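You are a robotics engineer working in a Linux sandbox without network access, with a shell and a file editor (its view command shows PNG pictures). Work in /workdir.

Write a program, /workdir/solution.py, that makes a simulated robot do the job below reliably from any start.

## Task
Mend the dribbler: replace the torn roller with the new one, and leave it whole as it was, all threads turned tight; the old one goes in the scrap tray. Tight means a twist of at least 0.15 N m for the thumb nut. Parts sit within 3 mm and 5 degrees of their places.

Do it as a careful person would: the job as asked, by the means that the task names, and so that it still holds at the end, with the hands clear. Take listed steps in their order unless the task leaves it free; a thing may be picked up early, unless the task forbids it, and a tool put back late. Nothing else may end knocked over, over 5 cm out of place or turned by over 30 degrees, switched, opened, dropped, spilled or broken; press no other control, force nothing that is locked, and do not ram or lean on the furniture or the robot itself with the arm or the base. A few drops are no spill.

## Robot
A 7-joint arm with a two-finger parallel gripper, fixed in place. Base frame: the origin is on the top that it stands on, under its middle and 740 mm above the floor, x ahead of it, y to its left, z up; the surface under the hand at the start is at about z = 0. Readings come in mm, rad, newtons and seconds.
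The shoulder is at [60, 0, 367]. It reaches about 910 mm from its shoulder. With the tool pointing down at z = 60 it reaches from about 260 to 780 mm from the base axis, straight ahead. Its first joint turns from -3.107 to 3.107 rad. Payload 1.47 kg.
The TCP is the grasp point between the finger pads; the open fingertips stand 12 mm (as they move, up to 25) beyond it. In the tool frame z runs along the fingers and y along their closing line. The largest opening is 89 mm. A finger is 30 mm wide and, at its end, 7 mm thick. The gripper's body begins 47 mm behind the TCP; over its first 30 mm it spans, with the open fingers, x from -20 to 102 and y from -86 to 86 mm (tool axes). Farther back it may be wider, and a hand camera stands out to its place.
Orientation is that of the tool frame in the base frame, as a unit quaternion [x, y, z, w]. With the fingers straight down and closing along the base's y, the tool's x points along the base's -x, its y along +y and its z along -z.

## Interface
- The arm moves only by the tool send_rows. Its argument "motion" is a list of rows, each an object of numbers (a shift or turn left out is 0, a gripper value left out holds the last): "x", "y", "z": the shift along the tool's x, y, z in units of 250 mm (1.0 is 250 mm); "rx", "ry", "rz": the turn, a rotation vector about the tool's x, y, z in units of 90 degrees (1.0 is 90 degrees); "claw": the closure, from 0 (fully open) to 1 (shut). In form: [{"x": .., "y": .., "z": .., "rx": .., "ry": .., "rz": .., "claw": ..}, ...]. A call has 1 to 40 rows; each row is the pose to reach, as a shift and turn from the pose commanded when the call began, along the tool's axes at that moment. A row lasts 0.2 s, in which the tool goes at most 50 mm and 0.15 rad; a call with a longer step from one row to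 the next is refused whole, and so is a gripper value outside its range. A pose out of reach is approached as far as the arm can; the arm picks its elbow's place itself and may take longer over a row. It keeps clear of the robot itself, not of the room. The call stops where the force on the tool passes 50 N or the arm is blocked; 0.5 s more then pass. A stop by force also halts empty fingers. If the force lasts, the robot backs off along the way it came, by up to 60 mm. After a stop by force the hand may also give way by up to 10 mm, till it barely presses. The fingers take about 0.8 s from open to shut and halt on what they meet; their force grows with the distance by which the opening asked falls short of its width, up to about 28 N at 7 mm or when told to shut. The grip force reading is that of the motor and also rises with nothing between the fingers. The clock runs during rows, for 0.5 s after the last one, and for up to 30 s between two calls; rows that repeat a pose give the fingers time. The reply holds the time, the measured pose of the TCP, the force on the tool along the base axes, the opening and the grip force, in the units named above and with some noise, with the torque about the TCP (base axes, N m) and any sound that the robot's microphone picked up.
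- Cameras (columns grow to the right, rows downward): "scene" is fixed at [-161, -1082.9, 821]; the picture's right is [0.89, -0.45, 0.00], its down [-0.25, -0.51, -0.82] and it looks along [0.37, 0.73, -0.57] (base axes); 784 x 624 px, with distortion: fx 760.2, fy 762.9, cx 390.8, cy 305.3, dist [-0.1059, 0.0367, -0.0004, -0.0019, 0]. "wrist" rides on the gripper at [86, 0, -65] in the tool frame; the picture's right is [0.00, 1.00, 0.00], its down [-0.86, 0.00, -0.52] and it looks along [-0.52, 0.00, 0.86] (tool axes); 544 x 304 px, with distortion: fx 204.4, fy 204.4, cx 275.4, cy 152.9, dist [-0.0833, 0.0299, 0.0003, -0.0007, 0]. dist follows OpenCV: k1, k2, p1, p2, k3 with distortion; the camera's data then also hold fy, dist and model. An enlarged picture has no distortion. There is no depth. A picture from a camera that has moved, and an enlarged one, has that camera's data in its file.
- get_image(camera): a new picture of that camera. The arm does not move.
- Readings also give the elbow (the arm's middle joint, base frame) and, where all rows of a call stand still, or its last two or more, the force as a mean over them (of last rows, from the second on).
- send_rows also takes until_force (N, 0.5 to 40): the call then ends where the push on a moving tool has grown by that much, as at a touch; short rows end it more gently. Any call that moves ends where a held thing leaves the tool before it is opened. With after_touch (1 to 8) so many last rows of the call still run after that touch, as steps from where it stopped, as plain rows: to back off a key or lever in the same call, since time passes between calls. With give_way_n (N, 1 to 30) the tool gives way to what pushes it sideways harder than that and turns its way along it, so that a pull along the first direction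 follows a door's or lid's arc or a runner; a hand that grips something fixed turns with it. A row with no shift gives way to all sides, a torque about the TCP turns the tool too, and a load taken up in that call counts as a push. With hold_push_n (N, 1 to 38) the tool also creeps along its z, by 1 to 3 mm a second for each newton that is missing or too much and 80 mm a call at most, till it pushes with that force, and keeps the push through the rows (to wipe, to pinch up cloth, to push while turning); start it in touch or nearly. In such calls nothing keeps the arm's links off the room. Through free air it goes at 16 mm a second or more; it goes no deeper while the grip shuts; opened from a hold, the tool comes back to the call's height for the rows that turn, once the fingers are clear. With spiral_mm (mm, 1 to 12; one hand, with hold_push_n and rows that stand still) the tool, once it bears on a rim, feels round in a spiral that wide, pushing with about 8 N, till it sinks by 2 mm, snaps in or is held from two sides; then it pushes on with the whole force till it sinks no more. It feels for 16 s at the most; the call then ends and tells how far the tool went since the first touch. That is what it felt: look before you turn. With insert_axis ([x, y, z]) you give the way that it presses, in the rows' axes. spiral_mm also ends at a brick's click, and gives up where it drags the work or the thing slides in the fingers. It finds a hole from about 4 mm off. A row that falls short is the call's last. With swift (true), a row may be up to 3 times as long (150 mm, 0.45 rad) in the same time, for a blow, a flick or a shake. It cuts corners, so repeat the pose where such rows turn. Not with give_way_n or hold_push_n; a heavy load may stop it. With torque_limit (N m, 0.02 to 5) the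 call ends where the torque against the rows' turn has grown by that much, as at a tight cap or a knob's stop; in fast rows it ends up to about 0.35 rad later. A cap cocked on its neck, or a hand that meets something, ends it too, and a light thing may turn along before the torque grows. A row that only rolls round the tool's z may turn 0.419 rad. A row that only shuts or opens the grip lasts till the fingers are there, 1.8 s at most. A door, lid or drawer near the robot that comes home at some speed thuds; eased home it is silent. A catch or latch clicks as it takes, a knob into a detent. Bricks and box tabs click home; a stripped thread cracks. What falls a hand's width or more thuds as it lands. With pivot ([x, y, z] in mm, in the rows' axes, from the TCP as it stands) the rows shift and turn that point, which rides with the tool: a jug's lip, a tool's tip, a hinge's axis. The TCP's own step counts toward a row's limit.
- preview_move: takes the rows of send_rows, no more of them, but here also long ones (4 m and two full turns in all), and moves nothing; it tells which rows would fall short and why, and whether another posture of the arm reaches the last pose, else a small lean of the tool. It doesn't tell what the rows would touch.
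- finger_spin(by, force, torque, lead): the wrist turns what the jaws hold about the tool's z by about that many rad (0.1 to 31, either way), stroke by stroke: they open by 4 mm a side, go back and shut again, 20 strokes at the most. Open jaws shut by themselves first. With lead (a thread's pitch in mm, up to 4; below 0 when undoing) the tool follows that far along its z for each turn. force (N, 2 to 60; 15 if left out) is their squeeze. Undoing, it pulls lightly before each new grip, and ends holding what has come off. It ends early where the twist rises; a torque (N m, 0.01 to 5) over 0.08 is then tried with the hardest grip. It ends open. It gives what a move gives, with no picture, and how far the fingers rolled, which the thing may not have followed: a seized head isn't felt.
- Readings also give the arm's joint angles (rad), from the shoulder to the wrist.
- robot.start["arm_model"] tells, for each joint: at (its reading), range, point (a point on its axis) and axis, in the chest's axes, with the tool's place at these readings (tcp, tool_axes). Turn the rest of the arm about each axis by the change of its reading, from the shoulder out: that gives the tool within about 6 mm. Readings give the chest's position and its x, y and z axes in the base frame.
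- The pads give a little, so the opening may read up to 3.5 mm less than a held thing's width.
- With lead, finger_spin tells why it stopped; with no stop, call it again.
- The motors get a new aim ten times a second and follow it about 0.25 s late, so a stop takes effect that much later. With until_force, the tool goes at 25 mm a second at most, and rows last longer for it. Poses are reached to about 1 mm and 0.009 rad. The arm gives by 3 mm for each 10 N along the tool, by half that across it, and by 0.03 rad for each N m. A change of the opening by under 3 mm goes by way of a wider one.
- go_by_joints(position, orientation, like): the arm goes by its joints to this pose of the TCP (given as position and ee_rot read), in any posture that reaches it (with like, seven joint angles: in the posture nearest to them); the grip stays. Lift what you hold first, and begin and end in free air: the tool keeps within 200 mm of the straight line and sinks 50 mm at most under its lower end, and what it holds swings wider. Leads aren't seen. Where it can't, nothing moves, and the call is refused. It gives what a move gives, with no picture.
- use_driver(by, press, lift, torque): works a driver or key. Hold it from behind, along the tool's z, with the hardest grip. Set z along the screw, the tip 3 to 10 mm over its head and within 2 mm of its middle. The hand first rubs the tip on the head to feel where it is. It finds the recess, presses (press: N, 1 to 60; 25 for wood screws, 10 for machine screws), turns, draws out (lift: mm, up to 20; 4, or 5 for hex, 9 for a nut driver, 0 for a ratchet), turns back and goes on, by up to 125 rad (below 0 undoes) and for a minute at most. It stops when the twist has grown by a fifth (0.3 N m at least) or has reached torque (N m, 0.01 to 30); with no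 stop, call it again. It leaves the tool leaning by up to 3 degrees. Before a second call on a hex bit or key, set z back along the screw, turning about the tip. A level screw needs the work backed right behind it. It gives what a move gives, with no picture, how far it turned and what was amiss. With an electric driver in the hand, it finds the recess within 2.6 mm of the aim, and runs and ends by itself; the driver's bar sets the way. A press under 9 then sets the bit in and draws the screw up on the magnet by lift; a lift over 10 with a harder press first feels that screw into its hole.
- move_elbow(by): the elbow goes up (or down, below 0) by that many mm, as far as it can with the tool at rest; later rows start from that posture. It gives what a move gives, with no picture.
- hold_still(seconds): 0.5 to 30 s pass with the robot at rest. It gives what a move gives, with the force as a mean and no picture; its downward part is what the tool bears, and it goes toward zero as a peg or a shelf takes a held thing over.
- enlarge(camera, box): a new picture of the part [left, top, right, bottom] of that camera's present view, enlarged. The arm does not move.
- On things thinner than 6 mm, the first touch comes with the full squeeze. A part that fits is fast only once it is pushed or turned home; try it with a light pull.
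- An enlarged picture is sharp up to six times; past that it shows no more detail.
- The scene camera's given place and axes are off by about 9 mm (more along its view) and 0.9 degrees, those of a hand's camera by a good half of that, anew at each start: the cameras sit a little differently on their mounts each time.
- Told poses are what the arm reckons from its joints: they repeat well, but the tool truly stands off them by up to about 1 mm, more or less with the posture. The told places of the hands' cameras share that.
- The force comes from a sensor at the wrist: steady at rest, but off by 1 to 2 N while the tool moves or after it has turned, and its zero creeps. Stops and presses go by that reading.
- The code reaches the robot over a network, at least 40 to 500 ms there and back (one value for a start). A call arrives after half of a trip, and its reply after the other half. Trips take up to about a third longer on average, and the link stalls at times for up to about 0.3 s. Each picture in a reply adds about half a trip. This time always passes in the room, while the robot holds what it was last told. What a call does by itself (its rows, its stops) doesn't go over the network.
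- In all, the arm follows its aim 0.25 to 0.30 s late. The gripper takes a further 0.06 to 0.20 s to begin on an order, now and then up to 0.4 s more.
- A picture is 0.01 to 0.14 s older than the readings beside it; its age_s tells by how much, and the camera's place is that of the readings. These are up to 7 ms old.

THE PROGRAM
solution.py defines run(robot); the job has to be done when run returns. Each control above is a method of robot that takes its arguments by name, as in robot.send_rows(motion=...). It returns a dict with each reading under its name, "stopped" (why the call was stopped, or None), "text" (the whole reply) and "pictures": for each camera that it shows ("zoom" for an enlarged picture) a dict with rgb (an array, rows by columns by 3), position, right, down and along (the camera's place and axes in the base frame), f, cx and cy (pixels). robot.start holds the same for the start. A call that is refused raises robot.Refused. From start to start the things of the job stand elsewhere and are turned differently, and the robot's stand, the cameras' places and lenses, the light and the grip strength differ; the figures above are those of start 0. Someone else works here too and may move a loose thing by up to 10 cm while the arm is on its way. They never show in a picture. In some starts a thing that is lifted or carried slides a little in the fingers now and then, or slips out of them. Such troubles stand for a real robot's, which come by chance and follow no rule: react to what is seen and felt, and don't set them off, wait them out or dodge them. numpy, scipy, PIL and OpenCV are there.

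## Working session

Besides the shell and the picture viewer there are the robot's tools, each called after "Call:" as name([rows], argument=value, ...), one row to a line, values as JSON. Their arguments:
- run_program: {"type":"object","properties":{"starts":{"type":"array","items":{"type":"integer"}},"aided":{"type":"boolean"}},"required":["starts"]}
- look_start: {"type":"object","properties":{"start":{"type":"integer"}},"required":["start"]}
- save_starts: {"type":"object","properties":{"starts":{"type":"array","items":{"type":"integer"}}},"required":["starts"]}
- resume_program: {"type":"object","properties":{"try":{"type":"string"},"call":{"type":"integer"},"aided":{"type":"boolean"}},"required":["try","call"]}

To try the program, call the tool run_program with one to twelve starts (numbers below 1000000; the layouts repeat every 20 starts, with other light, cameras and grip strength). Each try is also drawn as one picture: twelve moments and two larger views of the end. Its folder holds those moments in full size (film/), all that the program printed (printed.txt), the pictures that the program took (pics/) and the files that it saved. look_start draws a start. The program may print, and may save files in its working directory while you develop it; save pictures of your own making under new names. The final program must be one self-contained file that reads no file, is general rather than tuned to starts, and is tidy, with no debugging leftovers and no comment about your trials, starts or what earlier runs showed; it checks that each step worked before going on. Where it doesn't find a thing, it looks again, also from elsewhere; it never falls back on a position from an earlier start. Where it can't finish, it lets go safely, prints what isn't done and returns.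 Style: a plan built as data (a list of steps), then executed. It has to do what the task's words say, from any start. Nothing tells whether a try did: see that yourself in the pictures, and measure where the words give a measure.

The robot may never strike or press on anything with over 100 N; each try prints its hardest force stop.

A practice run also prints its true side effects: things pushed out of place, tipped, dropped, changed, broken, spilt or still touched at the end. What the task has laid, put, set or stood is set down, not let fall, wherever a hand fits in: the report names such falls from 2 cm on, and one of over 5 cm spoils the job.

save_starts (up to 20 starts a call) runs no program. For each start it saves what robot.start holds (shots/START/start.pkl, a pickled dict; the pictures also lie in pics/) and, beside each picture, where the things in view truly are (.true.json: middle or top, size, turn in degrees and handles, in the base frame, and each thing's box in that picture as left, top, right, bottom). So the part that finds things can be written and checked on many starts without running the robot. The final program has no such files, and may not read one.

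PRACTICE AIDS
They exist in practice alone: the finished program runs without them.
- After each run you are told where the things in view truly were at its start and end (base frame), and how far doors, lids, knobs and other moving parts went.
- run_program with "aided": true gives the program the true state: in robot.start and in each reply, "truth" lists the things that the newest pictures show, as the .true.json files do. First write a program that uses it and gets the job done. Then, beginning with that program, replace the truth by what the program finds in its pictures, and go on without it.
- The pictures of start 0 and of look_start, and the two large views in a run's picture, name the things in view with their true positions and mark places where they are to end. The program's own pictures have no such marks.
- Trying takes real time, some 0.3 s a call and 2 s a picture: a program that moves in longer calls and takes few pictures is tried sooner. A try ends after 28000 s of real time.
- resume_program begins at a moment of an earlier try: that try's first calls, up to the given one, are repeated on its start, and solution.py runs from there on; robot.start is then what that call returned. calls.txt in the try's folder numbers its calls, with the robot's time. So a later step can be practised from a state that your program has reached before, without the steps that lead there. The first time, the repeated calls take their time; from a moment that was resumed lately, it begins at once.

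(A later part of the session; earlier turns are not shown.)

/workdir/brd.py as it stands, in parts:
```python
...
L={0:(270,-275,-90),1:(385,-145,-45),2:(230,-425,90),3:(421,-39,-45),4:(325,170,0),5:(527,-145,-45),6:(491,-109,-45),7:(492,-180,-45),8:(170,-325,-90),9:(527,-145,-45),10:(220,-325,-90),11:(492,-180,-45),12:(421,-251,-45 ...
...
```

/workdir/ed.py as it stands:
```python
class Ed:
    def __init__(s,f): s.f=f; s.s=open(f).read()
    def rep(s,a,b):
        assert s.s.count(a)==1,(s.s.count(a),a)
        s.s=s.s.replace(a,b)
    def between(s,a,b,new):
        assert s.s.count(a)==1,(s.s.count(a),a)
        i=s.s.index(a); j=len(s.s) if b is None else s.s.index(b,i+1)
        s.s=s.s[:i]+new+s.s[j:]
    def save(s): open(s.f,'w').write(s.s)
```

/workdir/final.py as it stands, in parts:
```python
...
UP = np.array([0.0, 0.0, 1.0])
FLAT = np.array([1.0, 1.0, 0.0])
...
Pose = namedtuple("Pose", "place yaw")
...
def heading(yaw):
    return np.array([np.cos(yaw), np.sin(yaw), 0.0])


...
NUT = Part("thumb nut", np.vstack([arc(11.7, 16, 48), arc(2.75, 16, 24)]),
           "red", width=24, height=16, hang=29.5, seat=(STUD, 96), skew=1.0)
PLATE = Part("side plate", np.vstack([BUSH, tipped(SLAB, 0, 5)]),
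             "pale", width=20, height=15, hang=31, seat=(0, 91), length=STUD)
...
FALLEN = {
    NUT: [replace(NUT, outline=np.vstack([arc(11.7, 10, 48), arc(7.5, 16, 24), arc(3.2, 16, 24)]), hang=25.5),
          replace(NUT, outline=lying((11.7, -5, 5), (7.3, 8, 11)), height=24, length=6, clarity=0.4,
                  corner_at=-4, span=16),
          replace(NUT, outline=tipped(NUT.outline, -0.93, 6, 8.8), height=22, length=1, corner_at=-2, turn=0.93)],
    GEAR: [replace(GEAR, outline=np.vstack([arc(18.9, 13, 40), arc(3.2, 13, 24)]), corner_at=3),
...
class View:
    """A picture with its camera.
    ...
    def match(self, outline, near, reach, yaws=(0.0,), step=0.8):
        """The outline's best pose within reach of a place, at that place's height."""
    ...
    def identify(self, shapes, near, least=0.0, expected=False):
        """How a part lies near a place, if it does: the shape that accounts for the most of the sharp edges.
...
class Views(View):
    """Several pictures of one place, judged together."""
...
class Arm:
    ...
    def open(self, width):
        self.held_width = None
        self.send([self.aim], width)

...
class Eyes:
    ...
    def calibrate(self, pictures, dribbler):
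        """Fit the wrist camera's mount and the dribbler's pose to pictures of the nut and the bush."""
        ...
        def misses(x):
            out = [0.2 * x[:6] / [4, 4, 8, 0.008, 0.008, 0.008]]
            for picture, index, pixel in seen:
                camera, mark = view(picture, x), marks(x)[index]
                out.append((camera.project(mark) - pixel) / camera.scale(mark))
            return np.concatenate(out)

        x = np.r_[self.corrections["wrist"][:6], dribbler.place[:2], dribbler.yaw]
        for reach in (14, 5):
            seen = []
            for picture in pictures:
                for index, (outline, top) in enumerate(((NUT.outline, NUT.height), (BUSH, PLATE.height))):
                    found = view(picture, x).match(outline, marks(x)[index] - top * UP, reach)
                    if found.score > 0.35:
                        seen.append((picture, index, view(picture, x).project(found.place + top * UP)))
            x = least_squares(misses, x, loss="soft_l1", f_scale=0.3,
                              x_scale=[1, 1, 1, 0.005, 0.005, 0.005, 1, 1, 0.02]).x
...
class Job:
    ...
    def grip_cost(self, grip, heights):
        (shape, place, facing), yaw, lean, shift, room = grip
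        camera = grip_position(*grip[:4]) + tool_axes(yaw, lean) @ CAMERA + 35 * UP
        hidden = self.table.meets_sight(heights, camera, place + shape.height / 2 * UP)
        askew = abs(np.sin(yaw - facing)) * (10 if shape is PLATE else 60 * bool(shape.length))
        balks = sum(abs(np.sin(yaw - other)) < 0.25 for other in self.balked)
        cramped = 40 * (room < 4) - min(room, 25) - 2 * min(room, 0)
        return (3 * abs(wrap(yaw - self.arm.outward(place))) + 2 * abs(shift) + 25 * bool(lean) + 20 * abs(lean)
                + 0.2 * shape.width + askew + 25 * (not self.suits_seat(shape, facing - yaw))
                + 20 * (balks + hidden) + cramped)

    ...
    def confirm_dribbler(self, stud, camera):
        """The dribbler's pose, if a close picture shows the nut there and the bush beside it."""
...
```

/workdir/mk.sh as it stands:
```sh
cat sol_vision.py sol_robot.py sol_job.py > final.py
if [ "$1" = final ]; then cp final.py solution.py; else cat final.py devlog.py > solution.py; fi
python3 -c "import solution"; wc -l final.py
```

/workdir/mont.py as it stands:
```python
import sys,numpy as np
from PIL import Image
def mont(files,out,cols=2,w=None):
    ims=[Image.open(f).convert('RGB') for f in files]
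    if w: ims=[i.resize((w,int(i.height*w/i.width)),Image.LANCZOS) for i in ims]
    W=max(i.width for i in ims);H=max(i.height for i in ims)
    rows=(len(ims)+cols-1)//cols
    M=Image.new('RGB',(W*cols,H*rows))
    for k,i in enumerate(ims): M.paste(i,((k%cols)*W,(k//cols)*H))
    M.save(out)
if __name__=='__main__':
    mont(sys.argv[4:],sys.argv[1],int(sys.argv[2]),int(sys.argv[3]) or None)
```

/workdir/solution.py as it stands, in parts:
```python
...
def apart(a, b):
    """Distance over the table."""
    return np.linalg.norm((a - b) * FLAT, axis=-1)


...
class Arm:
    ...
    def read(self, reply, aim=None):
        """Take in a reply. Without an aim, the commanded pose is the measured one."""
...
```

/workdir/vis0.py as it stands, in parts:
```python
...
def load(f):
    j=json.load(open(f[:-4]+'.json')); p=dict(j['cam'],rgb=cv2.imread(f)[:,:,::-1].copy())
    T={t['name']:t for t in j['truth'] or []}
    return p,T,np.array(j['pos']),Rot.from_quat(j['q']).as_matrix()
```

Call:
run_program(starts=[809,803,812,815], aided=true)

```text
start 809: the program ran to its end; ended at 1234 s after 610 calls; force stops 0; side effects: none; picture: runs/042_start809/film.png
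truly, at the start (base frame, mm): new roller middle [739.0, -339.0, 28.0], turned 19.0 degrees; drive gear middle [527.0, -145.0, 84.0], turned -45.0 degrees; side plate middle [544.0, -162.0, 98.0], turned -45.0 degrees; thumb nut middle [561.0, -179.0, 104.0], turned -45.0 degrees; torn roller middle [527.0, -145.0, 49.0], turned -45.0 degrees; scrap tray top [315.0, -52.0, 4.0], turned -63.0 degrees; scrap tray middle [315.0, -52.0, 15.0], turned -63.0 degrees; leaflet middle [703.0, 51.0, 133.0], turned -35.0 degrees
truly, at the end (base frame, mm): new roller middle [739.0, -339.0, 28.0], turned 19.0 degrees; drive gear middle [432.0, -243.0, 7.0], turned -95.0 degrees; side plate middle [515.0, -312.0, 8.0], turned -46.0 degrees; thumb nut middle [484.0, -12.0, 8.0], turned -156.0 degrees; torn roller middle [527.0, -145.0, 49.0], turned -45.0 degrees; scrap tray top [315.0, -52.0, 4.0], turned -63.0 degrees; scrap tray middle [315.0, -52.0, 15.0], turned -63.0 degrees; leaflet middle [703.0, 51.0, 133.0], turned -35.0 degrees
ex 2 [90] 173; w16 k0 l0.00 s-8 r0 
PUT thumb nut 0 [(90, [12, -68, 12])] 188; ex 2 [90] 209; w16 k0 l0.00 s8 r6 ex 2 [90] 231; ex 0 [0] 253; ex 2 [90] 305; w16 k0 l0.00 s-8 r0 
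PUT thumb nut 0.6 [(90, [15, -76, 12])] 320; ex 2 [90] 329; w24 k-53 l0.00 s0 r7 ex 2 [90] 352; ex 0 [0] 374; ex 0 [0] 448; not on side
ex 2 [90] 513; w13 k0 l0.00 s-8 r0 
PUT drive gear 0 [(90, [23, -73, 18])] 527; ex 2 [90] 548; w13 k0 l0.00 s0 r4 ex 2 [90] 570; ex 0 [0] 594; The dribbler is mended and the torn roller is in the scrap tray.
t 1234.1 calls 610

start 803: the program ran to its end; ended at 1595 s after 732 calls; force stops 0; side effects: none; picture: runs/042_start803/film.png
truly, at the start (base frame, mm): new roller middle [422.0, -195.0, 28.0], turned 142.0 degrees; drive gear middle [421.0, -39.0, 84.0], turned -45.0 degrees; side plate middle [438.0, -56.0, 98.0], turned -45.0 degrees; thumb nut middle [455.0, -73.0, 104.0], turned -45.0 degrees; torn roller middle [421.0, -39.0, 49.0], turned -45.0 degrees; scrap tray top [291.0, 121.0, 4.0], turned -82.0 degrees
truly, at the end (base frame, mm): new roller middle [422.0, -195.0, 28.0], turned 142.0 degrees; drive gear middle [348.0, -234.0, 7.0], turned 47.0 degrees; side plate middle [480.0, -251.0, 8.0], turned -49.0 degrees; thumb nut middle [337.0, -150.0, 8.0], turned -104.0 degrees; torn roller middle [420.0, -39.0, 49.0], turned -45.0 degrees; scrap tray top [292.0, 122.0, 4.0], turned -81.0 degrees; scrap tray middle [292.0, 122.0, 15.0], turned -81.0 degrees
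lay the side plate aside: the part slipped out of the fingers
ex P [12] 137; w20 k0 l0.00 s0 r21 lay the side plate aside: the part slipped out of the fingers
ex 0 [0] 158; ex 0 [0] 238; not on side
ex 2 [90] 291; w16 k0 l0.00 s-8 r0 
PUT thumb nut 0.6 [(90, [-81, -11, 12])] 306; ex 2 [90] 327; w16 k0 l0.00 s0 r-6 get thumb nut: the fingers met something on their way down to the thumb nut
ex 2 [90] 343; w24 k-53 l0.00 s-8 r5 ex 2 [90] 367; w16 k0 l0.00 s0 r100 ex 2 [90] 391; ex 0 [0] 411; ex 2 [90] 477; w16 k0 l0.00 s0 r89 
INV thumb nut [(180, [-510, -63, 8])] 505; ex 1 [180] 514; w24 k-45 l0.00 s0 r87 ex 1 [180] 537; ex 0 [0] 558; ex 2 [90] 626; w13 k0 l0.00 s-8 r0 
PUT drive gear 0 [(90, [88, 19, 18])] 641; ex 2 [90] 671; w13 k0 l0.00 s0 r8 ex 2 [90] 697; ex 0 [0] 717; The dribbler is mended and the torn roller is in the scrap tray.
t 1595.0 calls 732

start 812: the program ran to its end; ended at 1059 s after 575 calls; force stops 0; side effects: none; picture: runs/042_start812/film.png
truly, at the start (base frame, mm): new roller middle [515.0, -347.0, 28.0], turned -136.0 degrees; drive gear middle [421.0, -251.0, 84.0], turned -45.0 degrees; side plate middle [438.0, -268.0, 98.0], turned -45.0 degrees; thumb nut middle [455.0, -285.0, 104.0], turned -45.0 degrees; torn roller middle [421.0, -251.0, 49.0], turned -45.0 degrees; scrap tray top [218.0, -231.0, 4.0], turned -29.0 degrees; scrap tray middle [218.0, -231.0, 15.0], turned -29.0 degrees
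truly, at the end (base frame, mm): new roller middle [515.0, -347.0, 28.0], turned -136.0 degrees; drive gear middle [322.0, -135.0, 7.0], turned 17.0 degrees; side plate middle [410.0, -419.0, 8.0], turned -45.0 degrees; thumb nut middle [327.0, -351.0, 8.0], turned 2.0 degrees; torn roller middle [421.0, -251.0, 49.0], turned -45.0 degrees; scrap tray top [218.0, -231.0, 4.0], turned -29.0 degrees; scrap tray middle [218.0, -231.0, 15.0], turned -29.0 degrees; leaflet middle [636.0, -185.0, 133.0], turned -40.0 degrees
ex 0 [0] 188; not on side
ex 2 [90] 240; w16 k0 l0.00 s-8 r0 
PUT thumb nut 0.6 [(90, [-84, 14, 12])] 255; ex 2 [90] 264; w24 k-45 l0.00 s8 r6 ex 2 [90] 286; ex 0 [0] 307; ex 3 [51] 373; not on side
w24 k0 l0.00 s0 r68 ex 3 [52] 396; ex 0 [0] 416; ex 2 [90] 481; w13 k0 l0.00 s-8 r0 
PUT drive gear 0 [(90, [-86, 9, 18])] 495; ex 2 [90] 516; w13 k0 l0.00 s0 r5 ex 2 [90] 539; ex 0 [0] 560; The dribbler is mended and the torn roller is in the scrap tray.
t 1058.8 calls 575

start 815: the program ran to its end; ended at 1338 s after 679 calls; force stops 0; side effects: none; picture: runs/042_start815/film.png
truly, at the start (base frame, mm): new roller middle [547.0, -60.0, 28.0], turned 30.0 degrees; drive gear middle [456.0, -145.0, 84.0], turned -45.0 degrees; side plate middle [473.0, -162.0, 98.0], turned -45.0 degrees; thumb nut middle [490.0, -179.0, 104.0], turned -45.0 degrees; torn roller middle [456.0, -145.0, 49.0], turned -45.0 degrees; scrap tray top [302.0, -70.0, 4.0], turned -84.0 degrees; leaflet middle [649.0, 59.0, 133.0], turned -52.0 degrees; scrap tray middle [302.0, -70.0, 15.0], turned -84.0 degrees
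truly, at the end (base frame, mm): new roller middle [547.0, -60.0, 28.0], turned 30.0 degrees; drive gear middle [464.0, 0.0, 7.0], turned -85.0 degrees; side plate middle [444.0, -313.0, 8.0], turned -46.0 degrees; thumb nut middle [361.0, -245.0, 8.0], turned 76.0 degrees; torn roller middle [456.0, -145.0, 49.0], turned -45.0 degrees; scrap tray top [302.0, -69.0, 4.0], turned -84.0 degrees; scrap tray middle [302.0, -69.0, 15.0], turned -84.0 degrees; leaflet middle [649.0, 59.0, 133.0], turned -52.0 degrees
ex 2 [90] 172; w16 k0 l0.00 s-8 r0 
PUT thumb nut 0 [(90, [-78, -24, 12])] 187; ex 2 [90] 207; w16 k0 l0.00 s8 r5 ex 2 [90] 229; ex 0 [0] 250; ex 2 [90] 324; w16 k0 l0.00 s-8 r0 
PUT thumb nut 0.6 [(90, [12, -72, 12])] 338; ex 2 [90] 359; w24 k-44 l0.00 s8 r4 get thumb nut: the part slipped out of the fingers
ex P [52] 390; w24 k-8 l0.00 s8 r5 ex 3 [52] 416; w24 k0 l0.00 s0 r61 ex 3 [52] 439; ex 0 [0] 459; ex 0 [0] 532; not on side
ex 2 [90] 585; w13 k0 l0.00 s-8 r0 
PUT drive gear 0 [(90, [-84, 25, 18])] 599; ex 2 [90] 620; w13 k0 l0.00 s8 r11 ex 2 [90] 642; ex 0 [0] 663; The dribbler is mended and the torn roller is in the scrap tray.
t 1337.7 calls 679
```

```bash
cd /workdir && python3 - <<'EOF'
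from ed import Ed
j=Ed("sol_job.py")
j.rep("(10 if shape is PLATE else 60 * bool(shape.length))","(10 if shape is PLATE else 30 / shape.skew * bool(shape.length))")
j.save()
EOF
sh mk.sh final && awk 'length>120' final.py | wc -l && cat > chk789.py <<'EOF'
import json,numpy as np
from PIL import Image
from final import *
def pic(f):
    f='runs/041_start789/pics/'+f; d=json.load(open(f+'.json')); d={k:(np.array(v) if isinstance(v,list) else v) for k,v in d.items()}
    d['rgb']=np.array(Image.open(f+'.png').convert('RGB')); return d
def centre(v,z):
    ray=v.axes.T@np.r_[(v.size/2-v.centre)/v.focal,1]; return (v.position+ray*(z-v.position[2])/ray[2])*FLAT
vs=[View(pic(f'{n}_zoom'),np.zeros(9)) for n in (134,137,139)]; V=Views(vs)
near=np.mean([centre(v,10) for v in vs],axis=0); shapes=[NUT,*FALLEN[NUT]]
for off in (0,-3,3,6):
  p=near+off*heading(1.0)
  for _ in range(2):
    l=V.identify(shapes,p,0.6); print(off,p.round(),l and (shapes.index(l.shape),l.place.round(1)))
    if not l: break
    p=l.place
for n in (142,144,148,156,331,336,343,345):
    v=View(pic(f'{n}_zoom'),np.zeros(9)); z=0 if n!=345 else 130
    a=v.match(NUT.outline,centre(v,16+z)+z*UP,14); b=v.match(FALLEN[NUT][0].outline,a.place,7); print(n,round(a.score,2),round(b.score,2))
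EOF
python3 chk789.py
```

```text
1579 final.py
0
0 [ 448. -263.    0.] None
-3 [ 446. -265.    0.] None
3 [ 449. -260.    0.] None
6 [ 451. -258.    0.] None
142 0.64 0.84
144 0.37 0.83
148 0.43 0.6
156 0.39 0.85
331 0.31 0.64
336 0.2 0.26
343 0.69 0.85
345 0.0 0.0
```

```bash
cd /workdir && cat >> chk789.py <<'EOF'
true=V.match(FALLEN[NUT][0].outline,near,40,step=1.5); print('true',true, apart(true.place,near))
u=(true.place-near)/apart(true.place,near)
for d in (27,25,23,21,15):
  p=true.place-d*u; out=[]
  for _ in range(2):
    l=V.identify(shapes,p,0.6); out.append(l and (shapes.index(l.shape),l.place.round(1).tolist()))
    if not l: break
    p=l.place
  print(d,out)
EOF
python3 chk789.py | tail -6; python3 - <<'EOF'
import ast,re,collections
src=open('/workdir/solution.py').read(); t=ast.parse(src)
names=collections.Counter(re.findall(r'[A-Za-z_]\w*',src))
print([n.name for n in ast.walk(t) if isinstance(n,(ast.FunctionDef,ast.ClassDef)) and names[n.name]<2],[n.id for n in ast.walk(t) if isinstance(n,ast.Name) and isinstance(n.ctx,ast.Store) and names[n.id]<2])
EOF
```

```text
true Sighting(place=array([ 451.24905302, -242.40055938,    0.        ]), yaw=0.0, score=np.float64(0.43231523644057934)) 20.69958398676909
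27 [None]
25 [None]
23 [None]
21 [None]
15 [None]
[] []
```

```bash
cd /workdir && cat > chk789.py <<'EOF'
import json,numpy as np
from PIL import Image
from final import *
def pic(f):
    f='runs/041_start789/pics/'+f; d=json.load(open(f+'.json')); d={k:(np.array(v) if isinstance(v,list) else v) for k,v in d.items()}
    d['rgb']=np.array(Image.open(f+'.png').convert('RGB')); return d
def centre(v,z):
    ray=v.axes.T@np.r_[(v.size/2-v.centre)/v.focal,1]; return (v.position+ray*(z-v.position[2])/ray[2])*FLAT
e=Eyes.__new__(Eyes); e.corrections={'wrist':np.zeros(9)}
d=e.calibrate([pic('019_zoom')],Pose(np.array([527.,-145,0]),-np.pi/4)); d=e.calibrate([pic(f'0{n}_zoom') for n in (19,23,27,31)],d); print(d)
vs=[View(pic(f'{n}_zoom'),e.corrections['wrist']) for n in (134,137,139)]; V=Views(vs)
near=np.mean([centre(v,10) for v in vs],axis=0); shapes=[NUT,*FALLEN[NUT]]
true=V.match(FALLEN[NUT][0].outline,near,40,step=1.5); print('true',true, apart(true.place,near))
u=(true.place-near)/apart(true.place,near)
for d in (apart(true.place,near),29,27,25,23,21):
  p=true.place-d*u; out=[]
  for _ in range(2):
    l=V.identify(shapes,p,0.6); out.append(l and (shapes.index(l.shape),l.place.round(1).tolist()))
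    if not l: break
    p=l.place
  print(d,out)
EOF
python3 chk789.py
```

```text
Pose(place=array([ 527.75884585, -146.14501032,    0.        ]), yaw=np.float64(-0.7896639169669624))
true Sighting(place=array([ 449.7246245 , -238.18398249,    0.        ]), yaw=0.0, score=np.float64(0.854771936029608)) 24.685471036955054
24.685471036955054 [(0, [449.8, -238.1, 0.0]), (1, [449.7, -238.2, 0.0])]
29 [None]
27 [None]
25 [(0, [449.7, -238.1, 0.0]), (1, [449.7, -238.2, 0.0])]
23 [(1, [449.7, -238.2, 0.0]), (1, [449.7, -238.2, 0.0])]
21 [(1, [449.7, -238.2, 0.0]), (1, [449.7, -238.2, 0.0])]
```

```bash
cd /workdir && sh mk.sh final && cmp final.py solution.py && mkdir -p bak/c12 && cp sol_*.py final.py bak/c12/
```

```text
1579 final.py
```

Call:
run_program(starts=[1010,1011,1012,1013,1014,1015,1016,1017,1018,1019])

```text
start 1010: the program ran to its end; ended at 594 s after 336 calls; force stops 0; side effects: none; picture: runs/043_start1010/film.png
truly, at the start (base frame, mm): new roller middle [82.0, -473.0, 28.0], turned -166.0 degrees; drive gear middle [220.0, -325.0, 84.0], turned -90.0 degrees; side plate middle [220.0, -349.0, 98.0], turned -90.0 degrees; thumb nut middle [220.0, -373.0, 104.0], turned -90.0 degrees; torn roller middle [220.0, -325.0, 49.0], turned -90.0 degrees; scrap tray top [167.0, -173.0, 4.0], turned -67.0 degrees; leaflet middle [381.0, -471.0, 133.0], turned -94.0 degrees; scrap tray middle [167.0, -173.0, 15.0], turned -67.0 degrees
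truly, at the end (base frame, mm): new roller middle [220.0, -325.0, 49.0], turned -168.0 degrees; drive gear middle [220.0, -325.0, 84.0], turned -112.0 degrees; side plate middle [220.0, -350.0, 98.0], turned -90.0 degrees; thumb nut middle [220.0, -373.0, 104.0], turned 89.0 degrees; torn roller middle [185.0, -202.0, 32.0], turned -58.0 degrees; scrap tray top [167.0, -173.0, 4.0], turned -67.0 degrees; leaflet middle [381.0, -471.0, 133.0], turned -94.0 degrees; scrap tray middle [167.0, -173.0, 15.0], turned -67.0 degrees
The dribbler is mended and the torn roller is in the scrap tray.

start 1011: the program ran to its end; ended at 759 s after 355 calls; force stops 0; side effects: none; picture: runs/043_start1011/film.png
truly, at the start (base frame, mm): new roller middle [550.0, -344.0, 28.0], turned -107.0 degrees; drive gear middle [492.0, -180.0, 84.0], turned -45.0 degrees; side plate middle [508.0, -197.0, 98.0], turned -45.0 degrees; thumb nut middle [525.0, -214.0, 104.0], turned -45.0 degrees; torn roller middle [492.0, -180.0, 49.0], turned -45.0 degrees; scrap tray top [339.0, -146.0, 4.0], turned -49.0 degrees; scrap tray middle [339.0, -146.0, 15.0], turned -49.0 degrees; leaflet middle [651.0, 58.0, 133.0], turned -58.0 degrees
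truly, at the end (base frame, mm): new roller middle [492.0, -180.0, 49.0], turned -115.0 degrees; drive gear middle [492.0, -180.0, 84.0], turned -36.0 degrees; side plate middle [509.0, -197.0, 98.0], turned -45.0 degrees; thumb nut middle [525.0, -214.0, 104.0], turned 120.0 degrees; torn roller middle [341.0, -146.0, 32.0], turned -24.0 degrees; scrap tray top [339.0, -146.0, 4.0], turned -49.0 degrees; scrap tray middle [339.0, -146.0, 15.0], turned -49.0 degrees; leaflet middle [651.0, 58.0, 133.0], turned -58.0 degrees
lay the side plate aside: the part slipped out of the fingers
lay the side plate aside: the part slipped out of the fingers
fit the side plate: the part slipped out of the fingers
The dribbler is mended and the torn roller is in the scrap tray.

start 1012: the program ran to its end; ended at 448 s after 297 calls; force stops 0; side effects: none; picture: runs/043_start1012/film.png
truly, at the start (base frame, mm): new roller middle [515.0, -347.0, 28.0], turned -136.0 degrees; drive gear middle [421.0, -251.0, 84.0], turned -45.0 degrees; side plate middle [438.0, -268.0, 98.0], turned -45.0 degrees; thumb nut middle [455.0, -285.0, 104.0], turned -45.0 degrees; torn roller middle [421.0, -251.0, 49.0], turned -45.0 degrees; scrap tray top [218.0, -231.0, 4.0], turned -29.0 degrees; leaflet middle [636.0, -185.0, 133.0], turned -40.0 degrees; scrap tray middle [218.0, -231.0, 15.0], turned -29.0 degrees
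truly, at the end (base frame, mm): new roller middle [421.0, -251.0, 49.0], turned -144.0 degrees; drive gear middle [421.0, -251.0, 84.0], turned -36.0 degrees; side plate middle [438.0, -268.0, 98.0], turned -45.0 degrees; thumb nut middle [455.0, -285.0, 104.0], turned 125.0 degrees; torn roller middle [218.0, -231.0, 32.0], turned -54.0 degrees; scrap tray top [218.0, -231.0, 4.0], turned -29.0 degrees; leaflet middle [636.0, -185.0, 133.0], turned -40.0 degrees; scrap tray middle [218.0, -231.0, 15.0], turned -29.0 degrees
The dribbler is mended and the torn roller is in the scrap tray.

start 1013: the program ran to its end; ended at 479 s after 294 calls; force stops 0; side effects: none; picture: runs/043_start1013/film.png
truly, at the start (base frame, mm): new roller middle [611.0, -77.0, 28.0], turned 141.0 degrees; drive gear middle [491.0, -109.0, 84.0], turned -45.0 degrees; side plate middle [508.0, -126.0, 98.0], turned -45.0 degrees; thumb nut middle [525.0, -143.0, 104.0], turned -45.0 degrees; torn roller middle [491.0, -109.0, 49.0], turned -45.0 degrees; scrap tray top [364.0, -55.0, 4.0], turned -45.0 degrees; scrap tray middle [364.0, -55.0, 15.0], turned -45.0 degrees
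truly, at the end (base frame, mm): new roller middle [492.0, -110.0, 49.0], turned 131.0 degrees; drive gear middle [492.0, -110.0, 84.0], turned -45.0 degrees; side plate middle [509.0, -126.0, 98.0], turned -45.0 degrees; thumb nut middle [525.0, -143.0, 104.0], turned 121.0 degrees; torn roller middle [364.0, -55.0, 32.0], turned -10.0 degrees; scrap tray top [364.0, -55.0, 4.0], turned -45.0 degrees; scrap tray middle [364.0, -55.0, 15.0], turned -45.0 degrees; leaflet middle [693.0, 75.0, 133.0], turned -49.0 degrees
The dribbler is mended and the torn roller is in the scrap tray.

start 1014: the program ran to its end; ended at 523 s after 296 calls; force stops 0; side effects: none; picture: runs/043_start1014/film.png
truly, at the start (base frame, mm): new roller middle [452.0, -31.0, 28.0], turned -68.0 degrees; drive gear middle [375.0, 170.0, 84.0], turned 0.0 degrees; side plate middle [399.0, 170.0, 98.0], turned 0.0 degrees; thumb nut middle [423.0, 170.0, 104.0], turned 0.0 degrees; torn roller middle [375.0, 170.0, 49.0], turned 0.0 degrees; scrap tray top [227.0, 184.0, 4.0], turned 7.0 degrees; leaflet middle [352.0, 384.0, 133.0], turned -1.0 degrees; scrap tray middle [227.0, 184.0, 15.0], turned 7.0 degrees
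truly, at the end (base frame, mm): new roller middle [375.0, 170.0, 49.0], turned -64.0 degrees; drive gear middle [375.0, 170.0, 84.0], turned 5.0 degrees; side plate middle [399.0, 170.0, 98.0], turned 0.0 degrees; thumb nut middle [423.0, 170.0, 104.0], turned 164.0 degrees; torn roller middle [243.0, 211.0, 32.0], turned 49.0 degrees; scrap tray top [227.0, 184.0, 4.0], turned 7.0 degrees; leaflet middle [352.0, 384.0, 133.0], turned -1.0 degrees; scrap tray middle [227.0, 184.0, 15.0], turned 7.0 degrees
The dribbler is mended and the torn roller is in the scrap tray.

start 1015: the program ran to its end; ended at 499 s after 304 calls; force stops 0; side effects: none; picture: runs/043_start1015/film.png
truly, at the start (base frame, mm): new roller middle [547.0, -60.0, 28.0], turned 30.0 degrees; drive gear middle [456.0, -145.0, 84.0], turned -45.0 degrees; side plate middle [473.0, -162.0, 98.0], turned -45.0 degrees; thumb nut middle [490.0, -179.0, 104.0], turned -45.0 degrees; torn roller middle [456.0, -145.0, 49.0], turned -45.0 degrees; scrap tray top [302.0, -70.0, 4.0], turned -84.0 degrees; leaflet middle [649.0, 59.0, 133.0], turned -52.0 degrees
truly, at the end (base frame, mm): new roller middle [456.0, -144.0, 49.0], turned 1.0 degrees; drive gear middle [456.0, -144.0, 84.0], turned -44.0 degrees; side plate middle [474.0, -162.0, 98.0], turned -45.0 degrees; thumb nut middle [490.0, -179.0, 104.0], turned 127.0 degrees; torn roller middle [329.0, -78.0, 32.0], turned -17.0 degrees; scrap tray top [302.0, -70.0, 4.0], turned -84.0 degrees; scrap tray middle [302.0, -70.0, 15.0], turned -84.0 degrees; leaflet middle [649.0, 59.0, 133.0], turned -52.0 degrees
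The dribbler is mended and the torn roller is in the scrap tray.

start 1016: the program ran to its end; ended at 524 s after 298 calls; force stops 0; side effects: none; picture: runs/043_start1016/film.png
truly, at the start (base frame, mm): new roller middle [648.0, -145.0, 28.0], turned -27.0 degrees; drive gear middle [456.0, -145.0, 84.0], turned -45.0 degrees; side plate middle [473.0, -162.0, 98.0], turned -45.0 degrees; thumb nut middle [490.0, -179.0, 104.0], turned -45.0 degrees; torn roller middle [456.0, -145.0, 49.0], turned -45.0 degrees; scrap tray top [404.0, 1.0, 4.0], turned -21.0 degrees; scrap tray middle [404.0, 1.0, 15.0], turned -21.0 degrees; leaflet middle [587.0, 115.0, 133.0], turned -47.0 degrees
truly, at the end (base frame, mm): new roller middle [456.0, -144.0, 49.0], turned -75.0 degrees; drive gear middle [456.0, -145.0, 84.0], turned -45.0 degrees; side plate middle [474.0, -162.0, 98.0], turned -45.0 degrees; thumb nut middle [490.0, -179.0, 104.0], turned 126.0 degrees; torn roller middle [403.0, 1.0, 32.0], turned 0.0 degrees; scrap tray top [404.0, 0.0, 4.0], turned -21.0 degrees; scrap tray middle [404.0, 0.0, 15.0], turned -21.0 degrees; leaflet middle [587.0, 115.0, 133.0], turned -47.0 degrees
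The dribbler is mended and the torn roller is in the scrap tray.

start 1017: the program ran to its end; ended at 508 s after 318 calls; force stops 0; side effects: none; picture: runs/043_start1017/film.png
truly, at the start (base frame, mm): new roller middle [320.0, -121.0, 28.0], turned -169.0 degrees; drive gear middle [456.0, -74.0, 84.0], turned -45.0 degrees; side plate middle [473.0, -91.0, 98.0], turned -45.0 degrees; thumb nut middle [490.0, -108.0, 104.0], turned -45.0 degrees; torn roller middle [456.0, -74.0, 49.0], turned -45.0 degrees; scrap tray top [343.0, 71.0, 4.0], turned -45.0 degrees
truly, at the end (base frame, mm): new roller middle [456.0, -74.0, 49.0], turned 172.0 degrees; drive gear middle [457.0, -74.0, 84.0], turned -72.0 degrees; side plate middle [473.0, -91.0, 98.0], turned -45.0 degrees; thumb nut middle [490.0, -108.0, 104.0], turned 128.0 degrees; torn roller middle [343.0, 71.0, 32.0], turned 13.0 degrees; scrap tray top [343.0, 71.0, 4.0], turned -45.0 degrees; leaflet middle [567.0, 104.0, 133.0], turned -42.0 degrees; scrap tray middle [343.0, 71.0, 15.0], turned -45.0 degrees
measure the dribbler: the views of the dribbler do not agree
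The dribbler is mended and the torn roller is in the scrap tray.

start 1018: the program ran to its end; ended at 474 s after 296 calls; force stops 0; side effects: none; picture: runs/043_start1018/film.png
truly, at the start (base frame, mm): new roller middle [341.0, -194.0, 28.0], turned 87.0 degrees; drive gear middle [385.0, -74.0, 84.0], turned -45.0 degrees; side plate middle [402.0, -91.0, 98.0], turned -45.0 degrees; thumb nut middle [419.0, -108.0, 104.0], turned -45.0 degrees; torn roller middle [385.0, -74.0, 49.0], turned -45.0 degrees; scrap tray top [216.0, 81.0, 4.0], turned -61.0 degrees
truly, at the end (base frame, mm): new roller middle [385.0, -74.0, 49.0], turned 77.0 degrees; drive gear middle [386.0, -74.0, 84.0], turned -27.0 degrees; side plate middle [403.0, -91.0, 98.0], turned -45.0 degrees; thumb nut middle [419.0, -108.0, 104.0], turned 136.0 degrees; torn roller middle [246.0, 99.0, 32.0], turned 28.0 degrees; scrap tray top [216.0, 81.0, 4.0], turned -61.0 degrees; leaflet middle [517.0, 131.0, 133.0], turned -32.0 degrees; scrap tray middle [216.0, 81.0, 15.0], turned -61.0 degrees
The dribbler is mended and the torn roller is in the scrap tray.

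start 1019: the program ran to its end; ended at 451 s after 292 calls; force stops 0; side effects: none; picture: runs/043_start1019/film.png
truly, at the start (base frame, mm): new roller middle [432.0, 123.0, 28.0], turned -147.0 degrees; drive gear middle [491.0, 251.0, 84.0], turned -135.0 degrees; side plate middle [474.0, 234.0, 98.0], turned -135.0 degrees; thumb nut middle [457.0, 217.0, 104.0], turned -135.0 degrees; torn roller middle [491.0, 251.0, 49.0], turned -135.0 degrees; scrap tray top [602.0, 379.0, 4.0], turned -172.0 degrees
truly, at the end (base frame, mm): new roller middle [491.0, 251.0, 49.0], turned -21.0 degrees; drive gear middle [492.0, 251.0, 84.0], turned -135.0 degrees; side plate middle [475.0, 234.0, 98.0], turned -135.0 degrees; thumb nut middle [457.0, 217.0, 104.0], turned 39.0 degrees; torn roller middle [585.0, 367.0, 32.0], turned -145.0 degrees; scrap tray top [603.0, 380.0, 4.0], turned -172.0 degrees; leaflet middle [645.0, 105.0, 133.0], turned -128.0 degrees; scrap tray middle [603.0, 380.0, 15.0], turned -172.0 degrees
The dribbler is mended and the torn roller is in the scrap tray.
```

```bash
cd /workdir && cp final.py bak/final_043.py && ls runs/043_start1017/pics/*.png | head -24 | xargs -n1 basename | tr '\n' ' '; python3 mont.py /tmp/a.png 4 450 $(ls runs/043_start1017/pics/*.png | sed -n 7,22p)
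```

```text
000_scene.png 000_wrist.png 002_scene.png 003_zoom.png 009_wrist.png 012_wrist.png 015_wrist.png 016_zoom.png 019_zoom.png 023_zoom.png 027_zoom.png 031_zoom.png 039_wrist.png 042_wrist.png 045_wrist.png 046_zoom.png 049_zoom.png 053_zoom.png 057_zoom.png 061_zoom.png 064_wrist.png 065_zoom.png 163_zoom.png 178_zoom.png 
```

View /tmp/a.png

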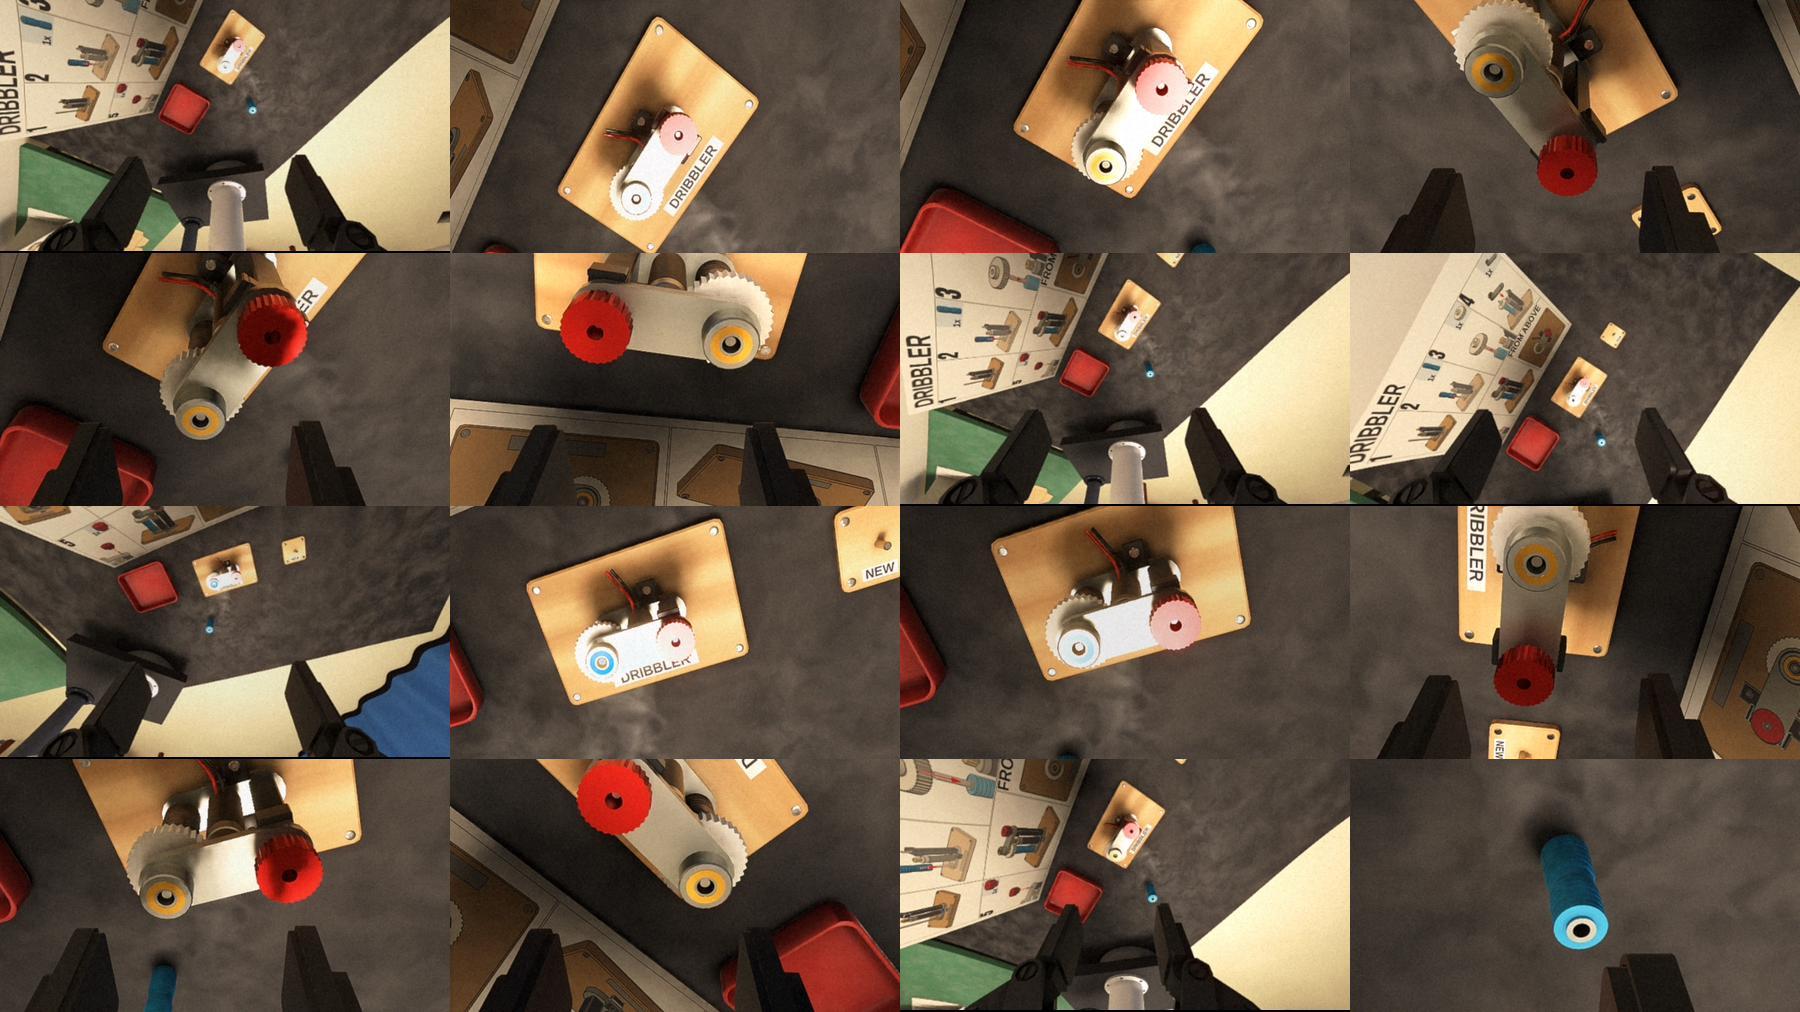

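```bash
cd /workdir && cat > cal1017.py <<'EOF'
import json,numpy as np
from PIL import Image
from final import *
def pic(f):
    f='runs/043_start1017/pics/'+f; d=json.load(open(f+'.json')); d={k:(np.array(v) if isinstance(v,list) else v) for k,v in d.items()}
    d['rgb']=np.array(Image.open(f+'.png').convert('RGB')); return d
om=View.match
def m(self,outline,near,reach,*a,**k):
    r=om(self,outline,near,reach,*a,**k); print('   match',len(outline),reach,'d',(r.place-near).round(1)[:2],round(r.score,2)); return r
e=Eyes.__new__(Eyes); e.corrections={'wrist':np.zeros(9)}; j=Job.__new__(Job); j.eyes=e
e.zoom=lambda *a:View(pic('016_zoom'),np.zeros(9))
d=j.confirm_dribbler(np.array([490.,-108,0]),'wrist'); print(d)
View.match=m
d=e.calibrate([pic('019_zoom')],d); print(d,e.corrections['wrist'].round(3))
try: print(e.calibrate([pic(f'0{n}_zoom') for n in (19,23,27,31)],d),e.corrections['wrist'].round(3))
except Failure as x: print(x)
d=e.calibrate([pic('049_zoom')],d)
print(e.calibrate([pic(f'0{n}_zoom') for n in (49,53,57,61)],d),e.corrections['wrist'].round(3))
EOF
python3 cal1017.py
```

```text
Pose(place=array([463.73452148, -66.74348145,   0.        ]), yaw=np.float64(-0.7621465405869855))
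   match 72 14 d [-0.  -1.4] 0.66
   match 80 14 d [ 0.5 -0.8] 0.76
   match 72 5 d [-0.  0.] 0.66
   match 80 5 d [-0. -0.] 0.76
Pose(place=array([464.22165627, -67.52820625,   0.        ]), yaw=np.float64(-0.7788124340741268)) [ 0.    -0.011  0.075 -0.    -0.    -0.     0.     0.     0.   ]
   match 72 14 d [ 0. -0.] 0.66
   match 80 14 d [ 0. -0.] 0.76
   match 72 14 d [ 4.8 -7.7] 0.15
   match 80 14 d [8.6 8.9] 0.27
   match 72 14 d [-0.4 -0.7] 0.75
   match 80 14 d [-0.4 -0.5] 0.84
   match 72 14 d [13.9 -4.5] 0.18
   match 80 14 d [ -7.  -12.8] 0.29
   match 72 5 d [0.  0.1] 0.66
   match 80 5 d [-0. -0.] 0.76
   match 72 5 d [4.5 0.8] 0.04
   match 80 5 d [ 2.  -5.3] 0.15
   match 72 5 d [-0.1 -0. ] 0.75
   match 80 5 d [0. 0.] 0.84
   match 72 5 d [4.7 6.1] 0.15
   match 80 5 d [-4.   3.3] 0.08
the views of the dribbler do not agree
   match 72 14 d [-5.8  3.8] 0.72
   match 80 14 d [-5.9  3.7] 0.64
   match 72 5 d [-0. -0.] 0.72
   match 80 5 d [-0. -0.] 0.64
   match 72 14 d [ 0. -0.] 0.72
   match 80 14 d [0. 0.] 0.64
   match 72 14 d [-11.6 -12.1] 0.77
   match 80 14 d [-11.8 -11.8] 0.65
   match 72 14 d [ 0.  -0.7] 0.77
   match 80 14 d [-0.3 -0.4] 0.81
   match 72 14 d [ -3.4 -13.8] 0.19
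   match 80 14 d [  4.9 -13.2] 0.35
   match 72 5 d [-0.1  0.2] 0.72
   match 80 5 d [ 0.  -0.1] 0.63
   match 72 5 d [-0.2 -0.1] 0.76
   match 80 5 d [-0.2 -0.1] 0.65
   match 72 5 d [0.2 0. ] 0.77
   match 80 5 d [ 0.2 -0.1] 0.8
   match 72 5 d [ 0.  -0.5] 0.83
   match 80 5 d [ 0.3 -0.6] 0.81
Pose(place=array([456.05632886, -73.79095374,   0.        ]), yaw=np.float64(-0.7760587359017923)) [ 6.472e+00  5.377e+00  4.137e+00  1.000e-03 -5.000e-03 -1.000e-03
  0.000e+00  0.000e+00  0.000e+00]
```

```bash
cd /workdir && python3 - <<'EOF'
from ed import Ed
r=Ed("sol_robot.py"); r.rep("for reach in (14, 5):","for reach in (24, 5):"); r.save()
EOF
cp final.py old_final.py; sh mk.sh final; cat > calall.py <<'EOF'
import json,glob,numpy as np
from multiprocessing import Pool
from PIL import Image
import final as N, old_final as O
from brd import L,pic
def one(d):
    n=int(d.split('start')[1]); x,y,a=L[n%20]; a=np.radians(a); s=np.array([x,y,0.])
    P=[pic(f[:-4]) for f in sorted(glob.glob(d+'/pics/0[0-6]*_zoom.png'))]
    z=[round(p['position'][2]) for p in P]
    for i in range(len(P)-3):
        if abs(z[i]-325)<12 and all(abs(k-235)<12 for k in z[i+1:i+4]): break
    else: return None
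    out=[]
    for M in (O,N):
        e=M.Eyes.__new__(M.Eyes); e.corrections={'wrist':np.zeros(9)}
        try:
            v=M.View(P[i],np.zeros(9)); b=v.match(M.BUSH,s+91*M.UP,16)
            q=e.calibrate([P[i]],M.Pose(b.place*M.FLAT,a)); q=e.calibrate(P[i:i+4],q); out.append((float(M.apart(q.place,s)),float(np.hypot(*e.corrections['wrist'][:2]))))
        except M.Failure: out.append(None)
    return d,out
if __name__=='__main__':
    R=[r for r in Pool(4).map(one,sorted(glob.glob('runs/0[1-4]*_start*'))) if r]
    print(len(R),'old fails',[r[0] for r in R if not r[1][0]],'new fails',[r[0] for r in R if not r[1][1]])
    print('err',np.percentile([r[1][1][0] for r in R if r[1][1]],[50,95,100]).round(2),'mount',np.percentile([r[1][1][1] for r in R if r[1][1]],[50,95,100]).round(1))
    print('diff',max(abs(r[1][0][0]-r[1][1][0]) for r in R if all(r[1])))
EOF
time python3 calall.py
```

```text
1579 final.py
160 old fails ['runs/017_start210', 'runs/043_start1018'] new fails []
err [1.41 2.24 2.67] mount [ 3.8  7.8 11.9]
diff 0.015818966597385353
real	4m1.313s
user	7m28.550s
sys	0m28.594s
```

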